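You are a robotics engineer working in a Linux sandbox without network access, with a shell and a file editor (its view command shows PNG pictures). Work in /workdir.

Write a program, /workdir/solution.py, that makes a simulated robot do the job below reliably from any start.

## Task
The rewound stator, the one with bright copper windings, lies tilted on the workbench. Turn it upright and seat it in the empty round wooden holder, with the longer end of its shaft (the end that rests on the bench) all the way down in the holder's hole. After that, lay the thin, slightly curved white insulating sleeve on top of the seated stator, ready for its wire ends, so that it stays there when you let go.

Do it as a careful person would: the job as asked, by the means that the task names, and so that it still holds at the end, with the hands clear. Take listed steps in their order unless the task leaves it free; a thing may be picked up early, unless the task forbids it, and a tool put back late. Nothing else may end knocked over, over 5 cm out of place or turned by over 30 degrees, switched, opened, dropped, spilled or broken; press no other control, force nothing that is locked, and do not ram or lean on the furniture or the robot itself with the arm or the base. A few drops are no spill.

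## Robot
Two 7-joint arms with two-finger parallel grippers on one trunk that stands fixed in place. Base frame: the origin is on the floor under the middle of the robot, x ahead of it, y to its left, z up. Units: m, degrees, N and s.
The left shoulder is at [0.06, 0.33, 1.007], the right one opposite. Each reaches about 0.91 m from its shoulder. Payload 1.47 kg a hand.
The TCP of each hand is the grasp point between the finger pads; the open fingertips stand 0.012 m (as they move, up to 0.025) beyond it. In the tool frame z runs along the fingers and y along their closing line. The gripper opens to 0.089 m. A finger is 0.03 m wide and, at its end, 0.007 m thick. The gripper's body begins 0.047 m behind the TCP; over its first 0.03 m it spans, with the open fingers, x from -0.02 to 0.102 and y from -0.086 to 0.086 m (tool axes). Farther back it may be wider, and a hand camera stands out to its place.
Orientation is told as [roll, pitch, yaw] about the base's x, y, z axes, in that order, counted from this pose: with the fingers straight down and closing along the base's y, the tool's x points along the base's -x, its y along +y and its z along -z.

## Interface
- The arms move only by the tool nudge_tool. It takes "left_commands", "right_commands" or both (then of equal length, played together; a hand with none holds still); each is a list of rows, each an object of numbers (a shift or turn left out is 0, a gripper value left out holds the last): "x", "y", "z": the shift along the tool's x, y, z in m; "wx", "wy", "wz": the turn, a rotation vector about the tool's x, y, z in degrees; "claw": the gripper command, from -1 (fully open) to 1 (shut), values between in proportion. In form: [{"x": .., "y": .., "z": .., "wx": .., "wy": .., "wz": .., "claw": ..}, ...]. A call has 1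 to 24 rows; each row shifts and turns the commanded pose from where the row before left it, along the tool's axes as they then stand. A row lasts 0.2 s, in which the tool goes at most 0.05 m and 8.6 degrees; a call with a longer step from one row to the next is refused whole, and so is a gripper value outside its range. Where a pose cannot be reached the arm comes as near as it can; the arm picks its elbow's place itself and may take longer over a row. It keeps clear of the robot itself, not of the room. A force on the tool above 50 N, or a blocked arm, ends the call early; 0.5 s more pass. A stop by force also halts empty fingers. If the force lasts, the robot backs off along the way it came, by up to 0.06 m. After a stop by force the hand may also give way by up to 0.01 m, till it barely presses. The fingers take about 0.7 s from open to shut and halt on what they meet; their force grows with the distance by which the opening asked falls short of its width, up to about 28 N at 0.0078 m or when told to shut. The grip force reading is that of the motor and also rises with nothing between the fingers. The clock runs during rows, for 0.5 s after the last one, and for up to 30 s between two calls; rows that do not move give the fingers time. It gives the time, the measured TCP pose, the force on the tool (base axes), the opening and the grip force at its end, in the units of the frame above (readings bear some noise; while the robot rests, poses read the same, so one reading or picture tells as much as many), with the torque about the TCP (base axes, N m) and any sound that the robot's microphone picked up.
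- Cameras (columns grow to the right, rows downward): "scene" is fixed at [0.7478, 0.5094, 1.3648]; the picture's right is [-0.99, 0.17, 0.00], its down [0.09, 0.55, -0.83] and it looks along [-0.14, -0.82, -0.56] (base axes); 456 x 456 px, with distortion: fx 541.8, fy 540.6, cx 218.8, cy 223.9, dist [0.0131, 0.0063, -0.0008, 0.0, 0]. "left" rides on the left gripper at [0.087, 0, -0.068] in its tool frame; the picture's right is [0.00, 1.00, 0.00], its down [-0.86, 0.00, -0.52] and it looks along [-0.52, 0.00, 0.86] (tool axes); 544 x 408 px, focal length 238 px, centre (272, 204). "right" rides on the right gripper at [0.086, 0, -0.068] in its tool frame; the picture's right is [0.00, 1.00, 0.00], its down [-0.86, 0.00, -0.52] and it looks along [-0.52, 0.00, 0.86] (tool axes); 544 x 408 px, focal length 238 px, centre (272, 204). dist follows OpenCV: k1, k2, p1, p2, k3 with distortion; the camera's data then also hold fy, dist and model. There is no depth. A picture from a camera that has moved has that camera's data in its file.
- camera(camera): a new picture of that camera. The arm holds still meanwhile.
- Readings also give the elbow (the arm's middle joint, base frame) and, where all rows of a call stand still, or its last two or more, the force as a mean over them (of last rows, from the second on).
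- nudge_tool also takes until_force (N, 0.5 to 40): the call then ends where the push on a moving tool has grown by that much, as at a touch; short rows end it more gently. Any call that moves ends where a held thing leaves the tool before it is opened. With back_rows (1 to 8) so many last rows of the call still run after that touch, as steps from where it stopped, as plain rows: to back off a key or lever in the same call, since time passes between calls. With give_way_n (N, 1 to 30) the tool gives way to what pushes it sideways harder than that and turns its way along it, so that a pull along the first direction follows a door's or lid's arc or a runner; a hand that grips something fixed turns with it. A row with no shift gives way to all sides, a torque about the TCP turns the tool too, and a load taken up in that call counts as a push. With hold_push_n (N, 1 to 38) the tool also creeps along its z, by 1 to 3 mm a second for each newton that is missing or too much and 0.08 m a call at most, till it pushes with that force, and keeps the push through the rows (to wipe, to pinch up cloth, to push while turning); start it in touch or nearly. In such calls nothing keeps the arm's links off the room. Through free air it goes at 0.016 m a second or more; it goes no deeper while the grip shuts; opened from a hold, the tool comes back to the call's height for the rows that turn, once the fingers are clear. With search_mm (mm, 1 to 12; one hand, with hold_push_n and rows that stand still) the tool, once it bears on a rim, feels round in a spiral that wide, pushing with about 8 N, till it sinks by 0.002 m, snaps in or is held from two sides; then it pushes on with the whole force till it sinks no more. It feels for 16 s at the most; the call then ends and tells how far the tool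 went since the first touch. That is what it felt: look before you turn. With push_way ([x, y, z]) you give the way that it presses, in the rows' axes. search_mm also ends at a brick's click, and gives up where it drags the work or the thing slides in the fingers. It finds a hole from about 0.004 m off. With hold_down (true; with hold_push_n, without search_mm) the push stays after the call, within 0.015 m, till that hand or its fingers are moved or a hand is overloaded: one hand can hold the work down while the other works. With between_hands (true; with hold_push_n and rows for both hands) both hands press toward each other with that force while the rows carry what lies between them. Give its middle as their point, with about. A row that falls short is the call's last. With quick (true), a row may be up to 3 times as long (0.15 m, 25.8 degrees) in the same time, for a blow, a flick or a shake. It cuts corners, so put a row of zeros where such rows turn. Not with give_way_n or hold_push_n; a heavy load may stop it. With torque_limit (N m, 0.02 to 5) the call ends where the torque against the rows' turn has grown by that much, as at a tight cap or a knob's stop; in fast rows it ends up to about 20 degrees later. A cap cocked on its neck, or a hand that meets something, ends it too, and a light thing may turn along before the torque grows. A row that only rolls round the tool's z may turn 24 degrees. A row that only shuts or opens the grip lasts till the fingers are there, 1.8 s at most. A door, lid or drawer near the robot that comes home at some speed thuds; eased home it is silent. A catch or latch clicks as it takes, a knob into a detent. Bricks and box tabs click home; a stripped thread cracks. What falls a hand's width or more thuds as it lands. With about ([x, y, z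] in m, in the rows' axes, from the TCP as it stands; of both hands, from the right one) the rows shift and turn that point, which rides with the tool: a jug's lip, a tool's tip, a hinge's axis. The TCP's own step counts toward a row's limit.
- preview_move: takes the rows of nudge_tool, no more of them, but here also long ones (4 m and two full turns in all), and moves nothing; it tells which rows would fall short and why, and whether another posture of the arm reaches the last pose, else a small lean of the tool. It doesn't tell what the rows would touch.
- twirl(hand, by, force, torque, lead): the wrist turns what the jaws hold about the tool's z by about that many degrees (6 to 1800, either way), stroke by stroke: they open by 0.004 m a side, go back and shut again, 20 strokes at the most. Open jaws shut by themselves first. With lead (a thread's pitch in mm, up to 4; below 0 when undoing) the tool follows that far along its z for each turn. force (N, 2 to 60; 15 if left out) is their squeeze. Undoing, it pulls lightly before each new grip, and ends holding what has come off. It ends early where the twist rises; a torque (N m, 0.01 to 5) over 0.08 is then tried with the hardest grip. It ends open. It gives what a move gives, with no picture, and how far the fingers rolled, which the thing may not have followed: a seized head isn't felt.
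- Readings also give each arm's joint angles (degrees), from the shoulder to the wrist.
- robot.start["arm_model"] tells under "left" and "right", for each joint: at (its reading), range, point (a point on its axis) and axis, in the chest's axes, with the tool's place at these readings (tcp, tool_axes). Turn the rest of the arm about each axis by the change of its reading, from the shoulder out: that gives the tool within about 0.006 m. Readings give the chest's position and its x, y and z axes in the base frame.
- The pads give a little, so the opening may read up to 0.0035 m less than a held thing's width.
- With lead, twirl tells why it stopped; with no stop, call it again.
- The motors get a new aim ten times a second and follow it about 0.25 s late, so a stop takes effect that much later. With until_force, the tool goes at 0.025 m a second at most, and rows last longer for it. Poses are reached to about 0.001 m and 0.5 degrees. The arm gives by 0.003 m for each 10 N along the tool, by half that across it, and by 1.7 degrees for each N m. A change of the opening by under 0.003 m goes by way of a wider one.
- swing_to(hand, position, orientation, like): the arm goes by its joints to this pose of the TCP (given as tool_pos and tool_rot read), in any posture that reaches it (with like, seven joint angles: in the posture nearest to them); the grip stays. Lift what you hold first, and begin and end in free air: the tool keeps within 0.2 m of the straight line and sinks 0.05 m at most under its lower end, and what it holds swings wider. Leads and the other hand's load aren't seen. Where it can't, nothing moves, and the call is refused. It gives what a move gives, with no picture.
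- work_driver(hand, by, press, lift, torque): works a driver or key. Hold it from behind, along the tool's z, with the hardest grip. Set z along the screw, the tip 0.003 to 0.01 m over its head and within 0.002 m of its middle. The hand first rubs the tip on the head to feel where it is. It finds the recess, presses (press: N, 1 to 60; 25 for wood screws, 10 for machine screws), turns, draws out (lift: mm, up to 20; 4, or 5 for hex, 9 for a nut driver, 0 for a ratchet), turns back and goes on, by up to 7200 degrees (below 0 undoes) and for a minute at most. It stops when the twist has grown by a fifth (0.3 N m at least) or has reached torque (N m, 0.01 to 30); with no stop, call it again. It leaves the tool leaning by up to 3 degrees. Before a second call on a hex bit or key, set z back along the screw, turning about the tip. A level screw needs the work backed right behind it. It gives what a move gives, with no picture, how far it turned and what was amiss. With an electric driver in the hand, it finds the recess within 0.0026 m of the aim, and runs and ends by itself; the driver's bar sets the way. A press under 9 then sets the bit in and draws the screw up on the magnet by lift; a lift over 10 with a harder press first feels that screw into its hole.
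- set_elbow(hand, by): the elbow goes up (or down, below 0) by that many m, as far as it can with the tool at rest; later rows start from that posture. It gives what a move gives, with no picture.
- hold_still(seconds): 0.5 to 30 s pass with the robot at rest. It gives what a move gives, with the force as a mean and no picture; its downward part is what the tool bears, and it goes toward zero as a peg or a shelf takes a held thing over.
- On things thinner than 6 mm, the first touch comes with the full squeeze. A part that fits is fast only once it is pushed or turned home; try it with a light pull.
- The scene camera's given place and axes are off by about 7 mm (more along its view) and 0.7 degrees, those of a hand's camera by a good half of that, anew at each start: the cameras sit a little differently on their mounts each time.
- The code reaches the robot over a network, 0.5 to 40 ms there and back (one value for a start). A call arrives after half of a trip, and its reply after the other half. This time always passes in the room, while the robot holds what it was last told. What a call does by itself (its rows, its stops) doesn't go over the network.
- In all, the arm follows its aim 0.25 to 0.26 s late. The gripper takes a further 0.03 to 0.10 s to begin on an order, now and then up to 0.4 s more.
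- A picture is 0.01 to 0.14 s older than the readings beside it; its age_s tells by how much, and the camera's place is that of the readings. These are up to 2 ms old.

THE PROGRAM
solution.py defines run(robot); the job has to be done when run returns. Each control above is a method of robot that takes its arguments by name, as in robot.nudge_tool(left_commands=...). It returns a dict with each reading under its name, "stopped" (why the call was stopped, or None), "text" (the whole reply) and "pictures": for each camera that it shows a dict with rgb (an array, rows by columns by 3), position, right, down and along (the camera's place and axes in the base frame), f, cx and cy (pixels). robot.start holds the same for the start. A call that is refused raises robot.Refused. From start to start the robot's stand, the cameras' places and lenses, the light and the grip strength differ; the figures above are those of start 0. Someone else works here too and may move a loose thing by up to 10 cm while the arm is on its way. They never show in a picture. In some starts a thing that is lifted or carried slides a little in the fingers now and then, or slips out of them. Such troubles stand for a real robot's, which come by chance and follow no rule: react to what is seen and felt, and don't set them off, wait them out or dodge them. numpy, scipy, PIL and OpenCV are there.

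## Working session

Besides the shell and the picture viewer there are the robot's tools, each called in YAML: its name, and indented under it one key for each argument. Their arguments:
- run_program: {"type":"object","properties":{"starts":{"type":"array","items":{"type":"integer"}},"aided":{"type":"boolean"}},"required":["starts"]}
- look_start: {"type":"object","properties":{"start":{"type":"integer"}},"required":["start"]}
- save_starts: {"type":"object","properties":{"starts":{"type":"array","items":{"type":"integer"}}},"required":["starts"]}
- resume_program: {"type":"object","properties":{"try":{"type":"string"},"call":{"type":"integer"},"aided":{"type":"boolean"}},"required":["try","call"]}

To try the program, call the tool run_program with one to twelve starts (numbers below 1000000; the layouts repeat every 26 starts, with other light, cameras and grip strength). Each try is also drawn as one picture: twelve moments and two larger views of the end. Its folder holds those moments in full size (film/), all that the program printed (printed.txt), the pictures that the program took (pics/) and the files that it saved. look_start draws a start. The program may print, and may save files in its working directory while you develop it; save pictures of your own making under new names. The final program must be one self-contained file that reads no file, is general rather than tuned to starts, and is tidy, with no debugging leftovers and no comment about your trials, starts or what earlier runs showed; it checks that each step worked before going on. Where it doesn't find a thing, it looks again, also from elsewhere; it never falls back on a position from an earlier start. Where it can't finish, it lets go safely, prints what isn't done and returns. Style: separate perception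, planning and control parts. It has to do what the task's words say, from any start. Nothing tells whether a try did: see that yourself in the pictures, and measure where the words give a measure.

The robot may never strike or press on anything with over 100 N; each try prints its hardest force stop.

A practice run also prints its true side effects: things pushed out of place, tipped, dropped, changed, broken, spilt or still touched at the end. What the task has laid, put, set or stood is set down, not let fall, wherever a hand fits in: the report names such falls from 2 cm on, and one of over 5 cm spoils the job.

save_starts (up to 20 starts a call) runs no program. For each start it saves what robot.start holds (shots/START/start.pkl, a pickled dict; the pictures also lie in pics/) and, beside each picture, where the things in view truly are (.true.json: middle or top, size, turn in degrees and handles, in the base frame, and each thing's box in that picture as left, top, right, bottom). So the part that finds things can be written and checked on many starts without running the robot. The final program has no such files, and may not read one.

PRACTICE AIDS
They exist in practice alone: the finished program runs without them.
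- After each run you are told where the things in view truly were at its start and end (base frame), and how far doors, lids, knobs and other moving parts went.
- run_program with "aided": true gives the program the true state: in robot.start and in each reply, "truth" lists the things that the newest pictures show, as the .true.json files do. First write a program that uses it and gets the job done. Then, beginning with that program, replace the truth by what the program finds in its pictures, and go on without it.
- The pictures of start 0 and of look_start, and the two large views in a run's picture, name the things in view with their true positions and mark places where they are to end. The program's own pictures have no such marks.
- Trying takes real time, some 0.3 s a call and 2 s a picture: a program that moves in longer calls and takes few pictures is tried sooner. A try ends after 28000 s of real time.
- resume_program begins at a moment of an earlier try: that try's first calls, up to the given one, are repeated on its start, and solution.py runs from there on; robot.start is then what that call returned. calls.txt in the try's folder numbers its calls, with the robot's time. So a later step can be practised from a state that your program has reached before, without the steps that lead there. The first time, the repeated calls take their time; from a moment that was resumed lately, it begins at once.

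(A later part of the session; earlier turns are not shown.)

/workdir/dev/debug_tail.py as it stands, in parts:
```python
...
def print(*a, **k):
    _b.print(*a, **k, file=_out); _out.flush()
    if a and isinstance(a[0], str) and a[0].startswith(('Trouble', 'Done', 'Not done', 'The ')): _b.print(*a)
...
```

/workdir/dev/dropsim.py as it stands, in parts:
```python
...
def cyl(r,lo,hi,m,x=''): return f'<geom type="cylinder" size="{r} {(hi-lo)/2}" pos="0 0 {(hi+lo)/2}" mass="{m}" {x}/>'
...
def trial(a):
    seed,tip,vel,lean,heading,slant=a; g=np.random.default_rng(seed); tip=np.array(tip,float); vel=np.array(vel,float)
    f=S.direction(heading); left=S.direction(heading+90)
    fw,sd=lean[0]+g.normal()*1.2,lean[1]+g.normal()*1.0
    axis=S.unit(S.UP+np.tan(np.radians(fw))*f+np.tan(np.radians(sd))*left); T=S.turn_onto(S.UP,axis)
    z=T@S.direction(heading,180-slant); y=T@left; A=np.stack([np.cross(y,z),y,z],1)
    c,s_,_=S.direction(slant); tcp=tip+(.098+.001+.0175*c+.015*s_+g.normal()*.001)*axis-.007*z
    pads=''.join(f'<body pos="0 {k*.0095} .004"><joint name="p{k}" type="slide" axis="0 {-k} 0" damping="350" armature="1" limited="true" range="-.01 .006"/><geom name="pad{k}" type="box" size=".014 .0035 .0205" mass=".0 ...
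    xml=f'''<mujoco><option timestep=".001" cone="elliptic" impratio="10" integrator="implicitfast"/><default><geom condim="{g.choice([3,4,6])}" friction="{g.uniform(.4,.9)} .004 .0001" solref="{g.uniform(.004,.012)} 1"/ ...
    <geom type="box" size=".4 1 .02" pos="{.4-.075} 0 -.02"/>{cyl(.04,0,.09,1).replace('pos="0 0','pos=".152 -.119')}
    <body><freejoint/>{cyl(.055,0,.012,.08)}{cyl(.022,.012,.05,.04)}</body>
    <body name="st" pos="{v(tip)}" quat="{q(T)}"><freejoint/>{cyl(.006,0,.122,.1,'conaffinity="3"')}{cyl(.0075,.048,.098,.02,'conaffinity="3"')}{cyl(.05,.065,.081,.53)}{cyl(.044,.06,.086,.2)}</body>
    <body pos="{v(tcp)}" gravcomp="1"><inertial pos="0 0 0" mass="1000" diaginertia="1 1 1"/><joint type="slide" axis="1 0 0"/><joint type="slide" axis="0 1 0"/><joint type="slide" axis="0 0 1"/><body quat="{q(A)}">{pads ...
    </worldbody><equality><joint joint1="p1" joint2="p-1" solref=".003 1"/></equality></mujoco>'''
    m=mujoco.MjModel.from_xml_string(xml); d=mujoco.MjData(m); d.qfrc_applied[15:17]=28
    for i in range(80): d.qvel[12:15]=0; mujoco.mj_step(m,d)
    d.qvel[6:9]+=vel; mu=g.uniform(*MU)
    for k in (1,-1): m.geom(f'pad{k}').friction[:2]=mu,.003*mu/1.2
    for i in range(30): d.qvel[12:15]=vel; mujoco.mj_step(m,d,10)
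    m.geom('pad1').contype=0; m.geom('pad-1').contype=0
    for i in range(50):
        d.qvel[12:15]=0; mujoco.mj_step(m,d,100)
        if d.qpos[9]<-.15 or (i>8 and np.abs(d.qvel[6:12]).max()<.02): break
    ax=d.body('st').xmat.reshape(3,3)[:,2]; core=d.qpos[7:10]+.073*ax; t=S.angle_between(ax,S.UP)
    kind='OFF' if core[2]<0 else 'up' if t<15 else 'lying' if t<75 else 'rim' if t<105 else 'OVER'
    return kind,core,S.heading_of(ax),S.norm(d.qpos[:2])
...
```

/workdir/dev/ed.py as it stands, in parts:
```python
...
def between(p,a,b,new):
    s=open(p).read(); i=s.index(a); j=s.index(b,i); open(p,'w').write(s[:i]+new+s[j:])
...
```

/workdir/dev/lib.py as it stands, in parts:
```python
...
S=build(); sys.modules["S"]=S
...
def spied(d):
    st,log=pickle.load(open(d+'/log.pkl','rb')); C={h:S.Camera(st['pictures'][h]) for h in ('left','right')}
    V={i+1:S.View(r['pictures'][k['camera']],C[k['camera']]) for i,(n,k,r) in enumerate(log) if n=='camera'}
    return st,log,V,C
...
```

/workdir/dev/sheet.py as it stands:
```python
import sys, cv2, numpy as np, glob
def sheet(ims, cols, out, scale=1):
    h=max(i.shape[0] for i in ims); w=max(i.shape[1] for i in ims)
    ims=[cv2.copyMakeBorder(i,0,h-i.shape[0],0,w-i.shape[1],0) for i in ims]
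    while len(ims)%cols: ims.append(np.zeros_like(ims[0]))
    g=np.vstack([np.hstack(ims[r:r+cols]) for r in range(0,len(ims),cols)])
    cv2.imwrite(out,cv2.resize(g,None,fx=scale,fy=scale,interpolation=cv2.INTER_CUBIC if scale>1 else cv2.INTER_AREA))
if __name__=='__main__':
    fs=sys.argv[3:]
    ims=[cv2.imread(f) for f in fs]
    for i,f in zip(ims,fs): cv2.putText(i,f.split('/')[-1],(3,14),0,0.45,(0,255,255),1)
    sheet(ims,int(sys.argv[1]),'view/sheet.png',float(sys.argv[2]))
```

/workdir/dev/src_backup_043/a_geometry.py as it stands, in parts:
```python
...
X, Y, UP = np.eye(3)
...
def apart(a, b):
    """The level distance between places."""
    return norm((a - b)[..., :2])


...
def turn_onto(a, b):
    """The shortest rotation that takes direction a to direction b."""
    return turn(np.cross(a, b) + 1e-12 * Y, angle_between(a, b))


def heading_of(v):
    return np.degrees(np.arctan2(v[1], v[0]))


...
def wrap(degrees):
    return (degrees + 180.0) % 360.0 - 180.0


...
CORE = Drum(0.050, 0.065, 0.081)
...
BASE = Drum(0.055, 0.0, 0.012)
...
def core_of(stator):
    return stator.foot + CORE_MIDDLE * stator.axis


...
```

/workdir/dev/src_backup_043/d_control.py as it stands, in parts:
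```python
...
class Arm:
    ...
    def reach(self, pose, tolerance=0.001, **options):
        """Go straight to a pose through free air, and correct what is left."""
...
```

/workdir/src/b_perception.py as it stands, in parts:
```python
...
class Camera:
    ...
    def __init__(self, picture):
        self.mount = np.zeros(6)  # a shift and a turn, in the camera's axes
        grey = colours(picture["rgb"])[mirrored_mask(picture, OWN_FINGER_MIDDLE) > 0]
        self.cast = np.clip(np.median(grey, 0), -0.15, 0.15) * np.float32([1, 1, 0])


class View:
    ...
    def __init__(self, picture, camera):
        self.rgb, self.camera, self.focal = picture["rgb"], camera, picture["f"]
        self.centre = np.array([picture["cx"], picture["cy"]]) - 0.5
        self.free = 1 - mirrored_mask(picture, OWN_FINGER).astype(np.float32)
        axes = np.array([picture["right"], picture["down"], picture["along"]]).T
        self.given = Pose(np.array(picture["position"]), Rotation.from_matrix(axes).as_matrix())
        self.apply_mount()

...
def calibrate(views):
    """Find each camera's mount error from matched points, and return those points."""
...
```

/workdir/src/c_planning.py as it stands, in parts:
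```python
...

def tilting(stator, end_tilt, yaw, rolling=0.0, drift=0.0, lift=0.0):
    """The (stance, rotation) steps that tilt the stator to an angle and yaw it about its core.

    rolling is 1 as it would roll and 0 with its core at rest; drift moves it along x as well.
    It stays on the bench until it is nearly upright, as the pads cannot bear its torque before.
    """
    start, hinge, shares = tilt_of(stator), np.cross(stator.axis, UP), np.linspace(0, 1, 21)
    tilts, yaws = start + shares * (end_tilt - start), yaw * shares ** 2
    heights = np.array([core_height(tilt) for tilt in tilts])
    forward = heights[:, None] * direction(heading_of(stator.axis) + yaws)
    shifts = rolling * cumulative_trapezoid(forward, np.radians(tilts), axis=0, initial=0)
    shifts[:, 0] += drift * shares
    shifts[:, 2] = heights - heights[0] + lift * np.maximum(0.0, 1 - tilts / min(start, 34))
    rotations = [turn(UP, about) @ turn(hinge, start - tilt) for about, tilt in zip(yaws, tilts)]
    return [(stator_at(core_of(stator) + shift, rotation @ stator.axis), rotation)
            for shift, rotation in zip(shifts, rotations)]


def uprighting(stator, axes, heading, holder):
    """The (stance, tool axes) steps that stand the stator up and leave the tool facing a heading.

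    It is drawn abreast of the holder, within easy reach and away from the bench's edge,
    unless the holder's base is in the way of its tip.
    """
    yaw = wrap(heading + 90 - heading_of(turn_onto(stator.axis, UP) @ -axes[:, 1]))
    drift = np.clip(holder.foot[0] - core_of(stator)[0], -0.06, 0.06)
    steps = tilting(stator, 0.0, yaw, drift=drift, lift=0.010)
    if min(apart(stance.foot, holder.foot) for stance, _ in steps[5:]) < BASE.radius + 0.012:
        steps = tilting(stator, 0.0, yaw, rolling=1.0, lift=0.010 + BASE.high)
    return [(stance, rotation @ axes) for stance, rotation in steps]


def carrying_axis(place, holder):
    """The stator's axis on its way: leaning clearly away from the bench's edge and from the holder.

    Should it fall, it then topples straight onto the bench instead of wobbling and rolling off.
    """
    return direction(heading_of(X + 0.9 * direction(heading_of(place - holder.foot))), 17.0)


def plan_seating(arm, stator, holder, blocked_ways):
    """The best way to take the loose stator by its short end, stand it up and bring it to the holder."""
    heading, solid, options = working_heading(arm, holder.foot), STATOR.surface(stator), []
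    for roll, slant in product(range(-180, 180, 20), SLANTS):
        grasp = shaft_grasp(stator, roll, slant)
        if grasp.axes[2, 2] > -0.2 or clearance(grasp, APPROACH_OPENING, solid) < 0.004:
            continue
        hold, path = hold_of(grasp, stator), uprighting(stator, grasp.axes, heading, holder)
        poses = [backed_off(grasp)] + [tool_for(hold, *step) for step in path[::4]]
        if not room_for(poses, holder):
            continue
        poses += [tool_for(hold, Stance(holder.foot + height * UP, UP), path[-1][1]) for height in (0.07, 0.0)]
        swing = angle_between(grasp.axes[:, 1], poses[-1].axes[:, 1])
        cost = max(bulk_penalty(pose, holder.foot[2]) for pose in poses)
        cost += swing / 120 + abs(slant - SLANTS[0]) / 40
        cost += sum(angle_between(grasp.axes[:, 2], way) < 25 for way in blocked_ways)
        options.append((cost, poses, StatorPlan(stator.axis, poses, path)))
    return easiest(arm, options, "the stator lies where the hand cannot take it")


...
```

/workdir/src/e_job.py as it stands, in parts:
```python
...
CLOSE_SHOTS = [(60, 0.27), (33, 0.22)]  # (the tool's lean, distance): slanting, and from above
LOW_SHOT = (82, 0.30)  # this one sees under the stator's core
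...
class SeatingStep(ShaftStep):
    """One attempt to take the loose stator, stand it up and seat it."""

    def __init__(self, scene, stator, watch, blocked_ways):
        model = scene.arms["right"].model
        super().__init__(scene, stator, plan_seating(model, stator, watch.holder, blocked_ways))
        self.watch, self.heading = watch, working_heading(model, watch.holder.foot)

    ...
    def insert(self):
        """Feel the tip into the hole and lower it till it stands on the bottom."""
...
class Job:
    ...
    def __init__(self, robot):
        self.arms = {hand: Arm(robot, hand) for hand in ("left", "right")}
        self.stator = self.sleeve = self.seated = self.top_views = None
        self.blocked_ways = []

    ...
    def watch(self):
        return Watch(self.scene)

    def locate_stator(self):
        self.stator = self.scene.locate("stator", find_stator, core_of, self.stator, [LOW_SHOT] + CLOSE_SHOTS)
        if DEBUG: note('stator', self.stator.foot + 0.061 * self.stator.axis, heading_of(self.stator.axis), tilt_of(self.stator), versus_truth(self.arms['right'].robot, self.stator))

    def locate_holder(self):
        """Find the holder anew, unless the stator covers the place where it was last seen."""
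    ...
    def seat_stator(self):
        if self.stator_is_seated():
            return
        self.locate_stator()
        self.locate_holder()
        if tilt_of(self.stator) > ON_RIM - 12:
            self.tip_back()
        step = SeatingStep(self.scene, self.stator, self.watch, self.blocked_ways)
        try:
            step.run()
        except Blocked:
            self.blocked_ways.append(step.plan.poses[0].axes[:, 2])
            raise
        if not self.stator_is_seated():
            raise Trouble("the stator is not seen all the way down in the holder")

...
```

```bash
cd /workdir/dev; python3 - <<'EOF'
s=open('dropsim.py').read()
s=s.replace("seed,tip,vel,lean,heading,slant=a;","seed,tip,vel,lean,heading,slant,mode=a;")
s=s.replace('''contype="2" conaffinity="0"/>''','''contype="2" conaffinity="0" solref="{.004 if mode==0 else .012} 1" solimp="{'.95 .99 .001' if mode==0 else '.6 .95 .003'}"/>''')
s=s.replace('''    for k in (1,-1): m.geom(f'pad{k}').friction[:2]=mu,.003*mu/1.2
    for i in range(30): d.qvel[12:15]=vel; mujoco.mj_step(m,d,10)''','''    if mode==1: mu=g.uniform(.08,.14)
    if mode<2:
        for k in (1,-1): m.geom(f'pad{k}').friction[:2]=mu,.003*mu/1.2
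    T=g.uniform(.03,.25)
    for i in range(55):
        if mode==2: d.qfrc_applied[15:17]=max(-2,28*(1-i*.01/T))
        d.qvel[12:15]=vel; mujoco.mj_step(m,d,10)
        if i*.01>T and d.qpos[9]<tip[2]-.03: break''')
s=s.replace('cyl(.04,0,.09,1)','cyl(.053,0,.08,1)')
open('dropsim.py','w').write(s)
EOF
cat > t37.py <<'EOF'
from dropsim import *
g=np.random.default_rng(0)
def job(i,dx,mag,hd,mode):
    w=g.uniform(20,28); slant=g.choice([60,72,72,84]); lean=(mag*np.cos(np.radians(hd-w)),mag*np.sin(np.radians(hd-w)))
    if i%4==0: return (i,(dx,-.124,g.uniform(.03,.06)),(0,0,.06),lean,w,slant,mode)
    y=g.uniform(-.124,-.09); return (i,(dx*-y/.124,y,.066),(-dx/.124*.06,.06,0),lean,w,slant,mode)
def row(dx,mag,hd,p,n=160):
    s='dx %3d lean %2d hd %4d '%(dx*1000,mag,hd)
    for mode in (0,1,2):
        O=p.map(trial,[job(i,dx,mag,hd,mode) for i in range(n)],8); C=Counter(o[0] for o in O); L=[o for o in O if o[0]=='lying']
        s+='| off %2.0f ov %2.0f up %2.0f x %s h %s '%(100*C['OFF']/n,100*(C['OVER']+C['rim'])/n,100*C['up']/n,np.percentile([o[1][0]*1000 for o in L],[50,90]).round().astype(int),np.percentile([o[2] for o in L],[10,50,90]).round().astype(int))
    print(s,flush=True)
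with Pool(2) as p:
    for a in ((0,2.5,20),(0,7,-31),(0,17,-42),(-.02,17,-42),(-.02,17,-25),(-.02,14,-35),(-.02,21,-35),(-.035,17,-30),(-.035,21,-30)): row(*a,p)
EOF
OMP_NUM_THREADS=1 timeout 570 python3 t37.py
```

```text
dx   0 lean  2 hd   20 | off 38 ov  2 up 36 x [57 65] h [-86  14  99] | off 12 ov  1 up  9 x [61 67] h [-59  21  40] | off 39 ov  1 up 39 x [-44  57] h [-173 -127  107] 
dx   0 lean  7 hd  -31 | off 42 ov  0 up  4 x [44 63] h [-62  13 110] | off 16 ov  0 up 11 x [25 69] h [-152  -41   51] | off 36 ov  1 up 24 x [ 4 59] h [-174  -42  113] 
dx   0 lean 17 hd  -42 | off  1 ov  0 up  0 x [54 59] h [-70 -37 -20] | off  0 ov  0 up  0 x [28 54] h [-135  -80  -46] | off  2 ov  0 up  1 x [ 6 71] h [-159   46  151] 
dx -20 lean 17 hd  -42 | off  0 ov  0 up  0 x [43 51] h [-61 -30  11] | off  0 ov  0 up  0 x [15 45] h [-124  -78  -35] | off  3 ov  1 up  0 x [16 64] h [-138   12  145] 
dx -20 lean 17 hd  -25 | off  1 ov  1 up  0 x [48 57] h [-51 -16  14] | off  0 ov  0 up  0 x [ 6 53] h [-153  -99  -37] | off  8 ov  1 up  1 x [64 71] h [-52  32  54] 
dx -20 lean 14 hd  -35 | off  0 ov  0 up  0 x [44 52] h [-53 -18  13] | off  0 ov  0 up  0 x [12 41] h [-138  -80  -41] | off 15 ov  0 up  2 x [61 69] h [-16  28  86] 
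dx -20 lean 21 hd  -35 | off  0 ov  0 up  0 x [47 58] h [-56 -14  13] | off  0 ov  0 up  0 x [17 56] h [-154  -90  -38] | off  1 ov  0 up  0 x [-18  30] h [-160  -96  169] 
dx -35 lean 17 hd  -30 | off  0 ov  0 up  0 x [36 47] h [-50  -7  10] | off  1 ov  1 up  0 x [ 4 46] h [-141  -79  -30] | off  9 ov  1 up  1 x [58 67] h [-81  25  74] 
dx -35 lean 21 hd  -30 | off  0 ov  0 up  0 x [38 52] h [-46  -5   9] | off  0 ov  0 up  0 x [10 51] h [-150  -80  -28] | off  4 ov  0 up  0 x [-20  63] h [-168  -87  163] 
```

```bash
cd /workdir; cat > /tmp/e8.py <<'EOF'
import sys; sys.path.insert(0,'dev'); from ed import *
sub(C, "holder.foot))), 17.0)", "holder.foot))), 19.0)")
sub(C, "drift moves it along x as well.", "drift shifts it over the bench as well.")
sub(C, "def tilting(stator, end_tilt, yaw, rolling=0.0, drift=0.0, lift=0.0):", "def tilting(stator, end_tilt, yaw, rolling=0.0, drift=(0, 0, 0), lift=0.0):")
sub(C, "    shifts[:, 0] += drift * shares\n", "    shifts += np.outer(shares, drift)\n")
between(C, "def uprighting(", "def carrying_axis", '''def uprighting(stator, axes, heading, holder, home):
    """The (stance, tool axes) steps that stand the stator up and leave the tool facing a heading.

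    Unless the holder is in the way, it is drawn back towards its home, the clear spot where
    it first lay, and nearly abreast of the holder, which is within easy reach.
    """
    yaw = wrap(heading + 90 - heading_of(turn_onto(stator.axis, UP) @ -axes[:, 1]))
    drift = np.clip(np.r_[holder.foot[0] - 0.02, home[1:]] - core_of(stator), -0.1, 0.1)
    room = min(apart(core_of(stator), holder.foot), CORE.radius + BASE.radius) - 0.015
    for way in (drift, drift * X):
        steps = tilting(stator, 0.0, yaw, drift=way, lift=0.010)
        if all(apart(stance.foot, holder.foot) > BASE.radius + 0.012 and apart(core_of(stance), holder.foot) > room
               for stance, _ in steps[5:]):
            break
    else:
        steps = tilting(stator, 0.0, yaw, rolling=1.0, lift=0.010 + BASE.high)
    return [(stance, rotation @ axes) for stance, rotation in steps]


''')
sub(C, "def plan_seating(arm, stator, holder, blocked_ways):", "def plan_seating(arm, stator, holder, home, blocked_ways):")
sub(C, "uprighting(stator, grasp.axes, heading, holder)", "uprighting(stator, grasp.axes, heading, holder, home)")
sub(J, "def __init__(self, scene, stator, watch, blocked_ways):", "def __init__(self, scene, stator, watch, home, blocked_ways):")
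sub(J, "plan_seating(model, stator, watch.holder, blocked_ways)", "plan_seating(model, stator, watch.holder, home, blocked_ways)")
sub(J, "SeatingStep(self.scene, self.stator, self.watch, self.blocked_ways)", "SeatingStep(self.scene, self.stator, self.watch, self.home, self.blocked_ways)")
sub(J, "self.stator = self.sleeve = self.seated = self.top_views = None", "self.stator = self.home = self.sleeve = self.seated = self.top_views = None")
sub(J, "core_of, self.stator, [LOW_SHOT] + CLOSE_SHOTS)\n", "core_of, self.stator, [LOW_SHOT] + CLOSE_SHOTS)\n        if self.home is None:\n            self.home = core_of(self.stator)\n")
EOF
python3 /tmp/e8.py; cat > dev/t38.py <<'EOF'
from lib import *
S.DEBUG=False; ims=[]
for d,H in (('runs/044_start0',(.775,-.16)),('runs/043_start109',(.725,-.11)),('runs/043_start111',(.775,-.11))):
    st,log,V,C=spied(d); P=S.calibrate(list(V.values())[:10]); P=P-[*H,.76]; im=np.full((420,420,3),255,np.uint8)
    fan=(S.apart(P,np.array([.152,-.119,0]))<.06)&(P[:,2]>.02); free=(P[:,0]>-.07)&(P[:,0]<.09)&(P[:,1]>-.24)&(P[:,1]<.2)&(P[:,2]>.02)&(S.apart(P,np.zeros(3))>.03)&(S.apart(P,np.array([0,-.124,0]))>.065)
    print(d,len(P),'fan',fan.sum(),'stray',free.sum())
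    for p in P[P[:,2]>.012]: cv2.circle(im,(int(150-p[1]*700),int(300-p[0]*700)),2,(0,0,255) if p[2]>.05 else (255,100,0),-1)
    cv2.circle(im,(150,300),38,(0,0,0)); cv2.circle(im,(int(150+.119*700),int(300-.152*700)),37,(0,0,0)); ims.append(im)
sheet(ims,3,'view/sheet.png',1)
EOF
OMP_NUM_THREADS=1 python3 dev/t38.py
```

```text
runs/044_start0 1988 fan 35 stray 5
runs/043_start109 1596 fan 37 stray 8
runs/043_start111 1669 fan 39 stray 5
```

View /workdir/view/sheet.png

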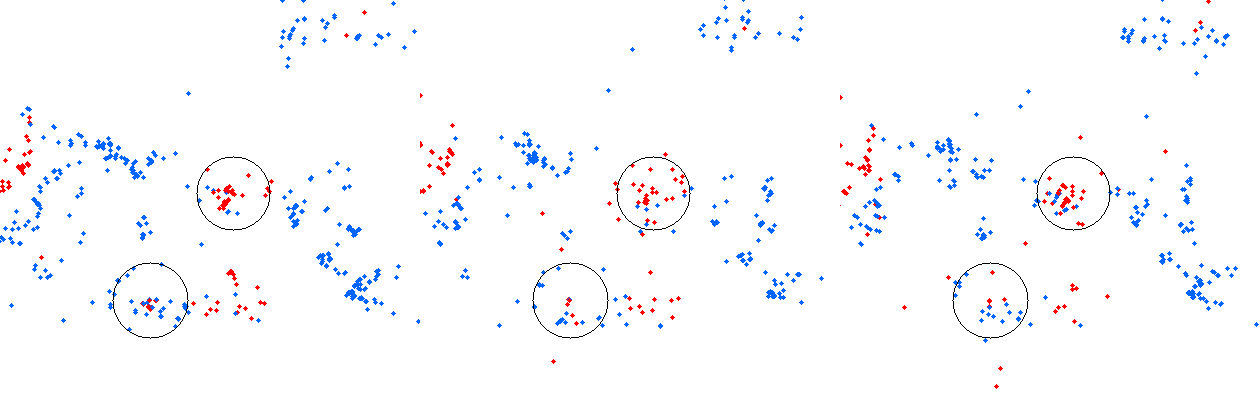

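```bash
cd /workdir; ls; cat dev/make.sh; wc -l src/*; cat dev/x_drop.py
```

```text
__pycache__
dev
pics
runs
shots
solution.py
src
start0
view
#!/bin/bash
cd /workdir
if [ "$1" = final ]; then cat src/[a-e]_*.py | grep -v 'if DEBUG' > solution.py; else cat src/[a-e]_*.py dev/debug_tail.py $2 > solution.py; fi
python3 -m py_compile solution.py && wc -l solution.py
  217 src/a_geometry.py
  489 src/b_perception.py
  366 src/c_planning.py
  112 src/d_control.py
  523 src/e_job.py
 1707 total

import time as _t
_rng = np.random.default_rng(int(_t.time() * 1000) % 2 ** 31); _drops = [0]
_real = SeatingStep.bring_over_hole
ATTEMPTS = 12
def _dropping(self):
    if _drops[0] >= 4: return _real(self)
    _drops[0] += 1
    (stand, _), axes = self.plan.path[-1]
    axis = carrying_axis(stand, self.watch.holder)
    self.carry(*self.plan.path[1:-3], (Stance(stand, axis), axes)); self.check_hold()
    over = mouth_of(self.watch.holder) + CARRYING_GAP * UP
    poses = [tool_for(self.hold, Stance(foot, axis), axes) for foot in (np.r_[stand[:2], over[2]], over)]
    rows = self.arm.rows_through(poses, 0.012)
    k = int(_rng.integers(3, 9))
    rows = rows[:k + 2]; rows[k]['claw'] = 1 - 2 * 0.0122 / FULL_OPENING
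    self.arm.play(rows); self.arm.rest(3)
    note('DROP at row', k, 'tip', self.stance.foot - self.watch.holder.foot)
    self.arm.grip(0.0); raise Trouble('dropped on purpose')
SeatingStep.bring_over_hole = _dropping
Job.lay_sleeve = lambda self: None
```

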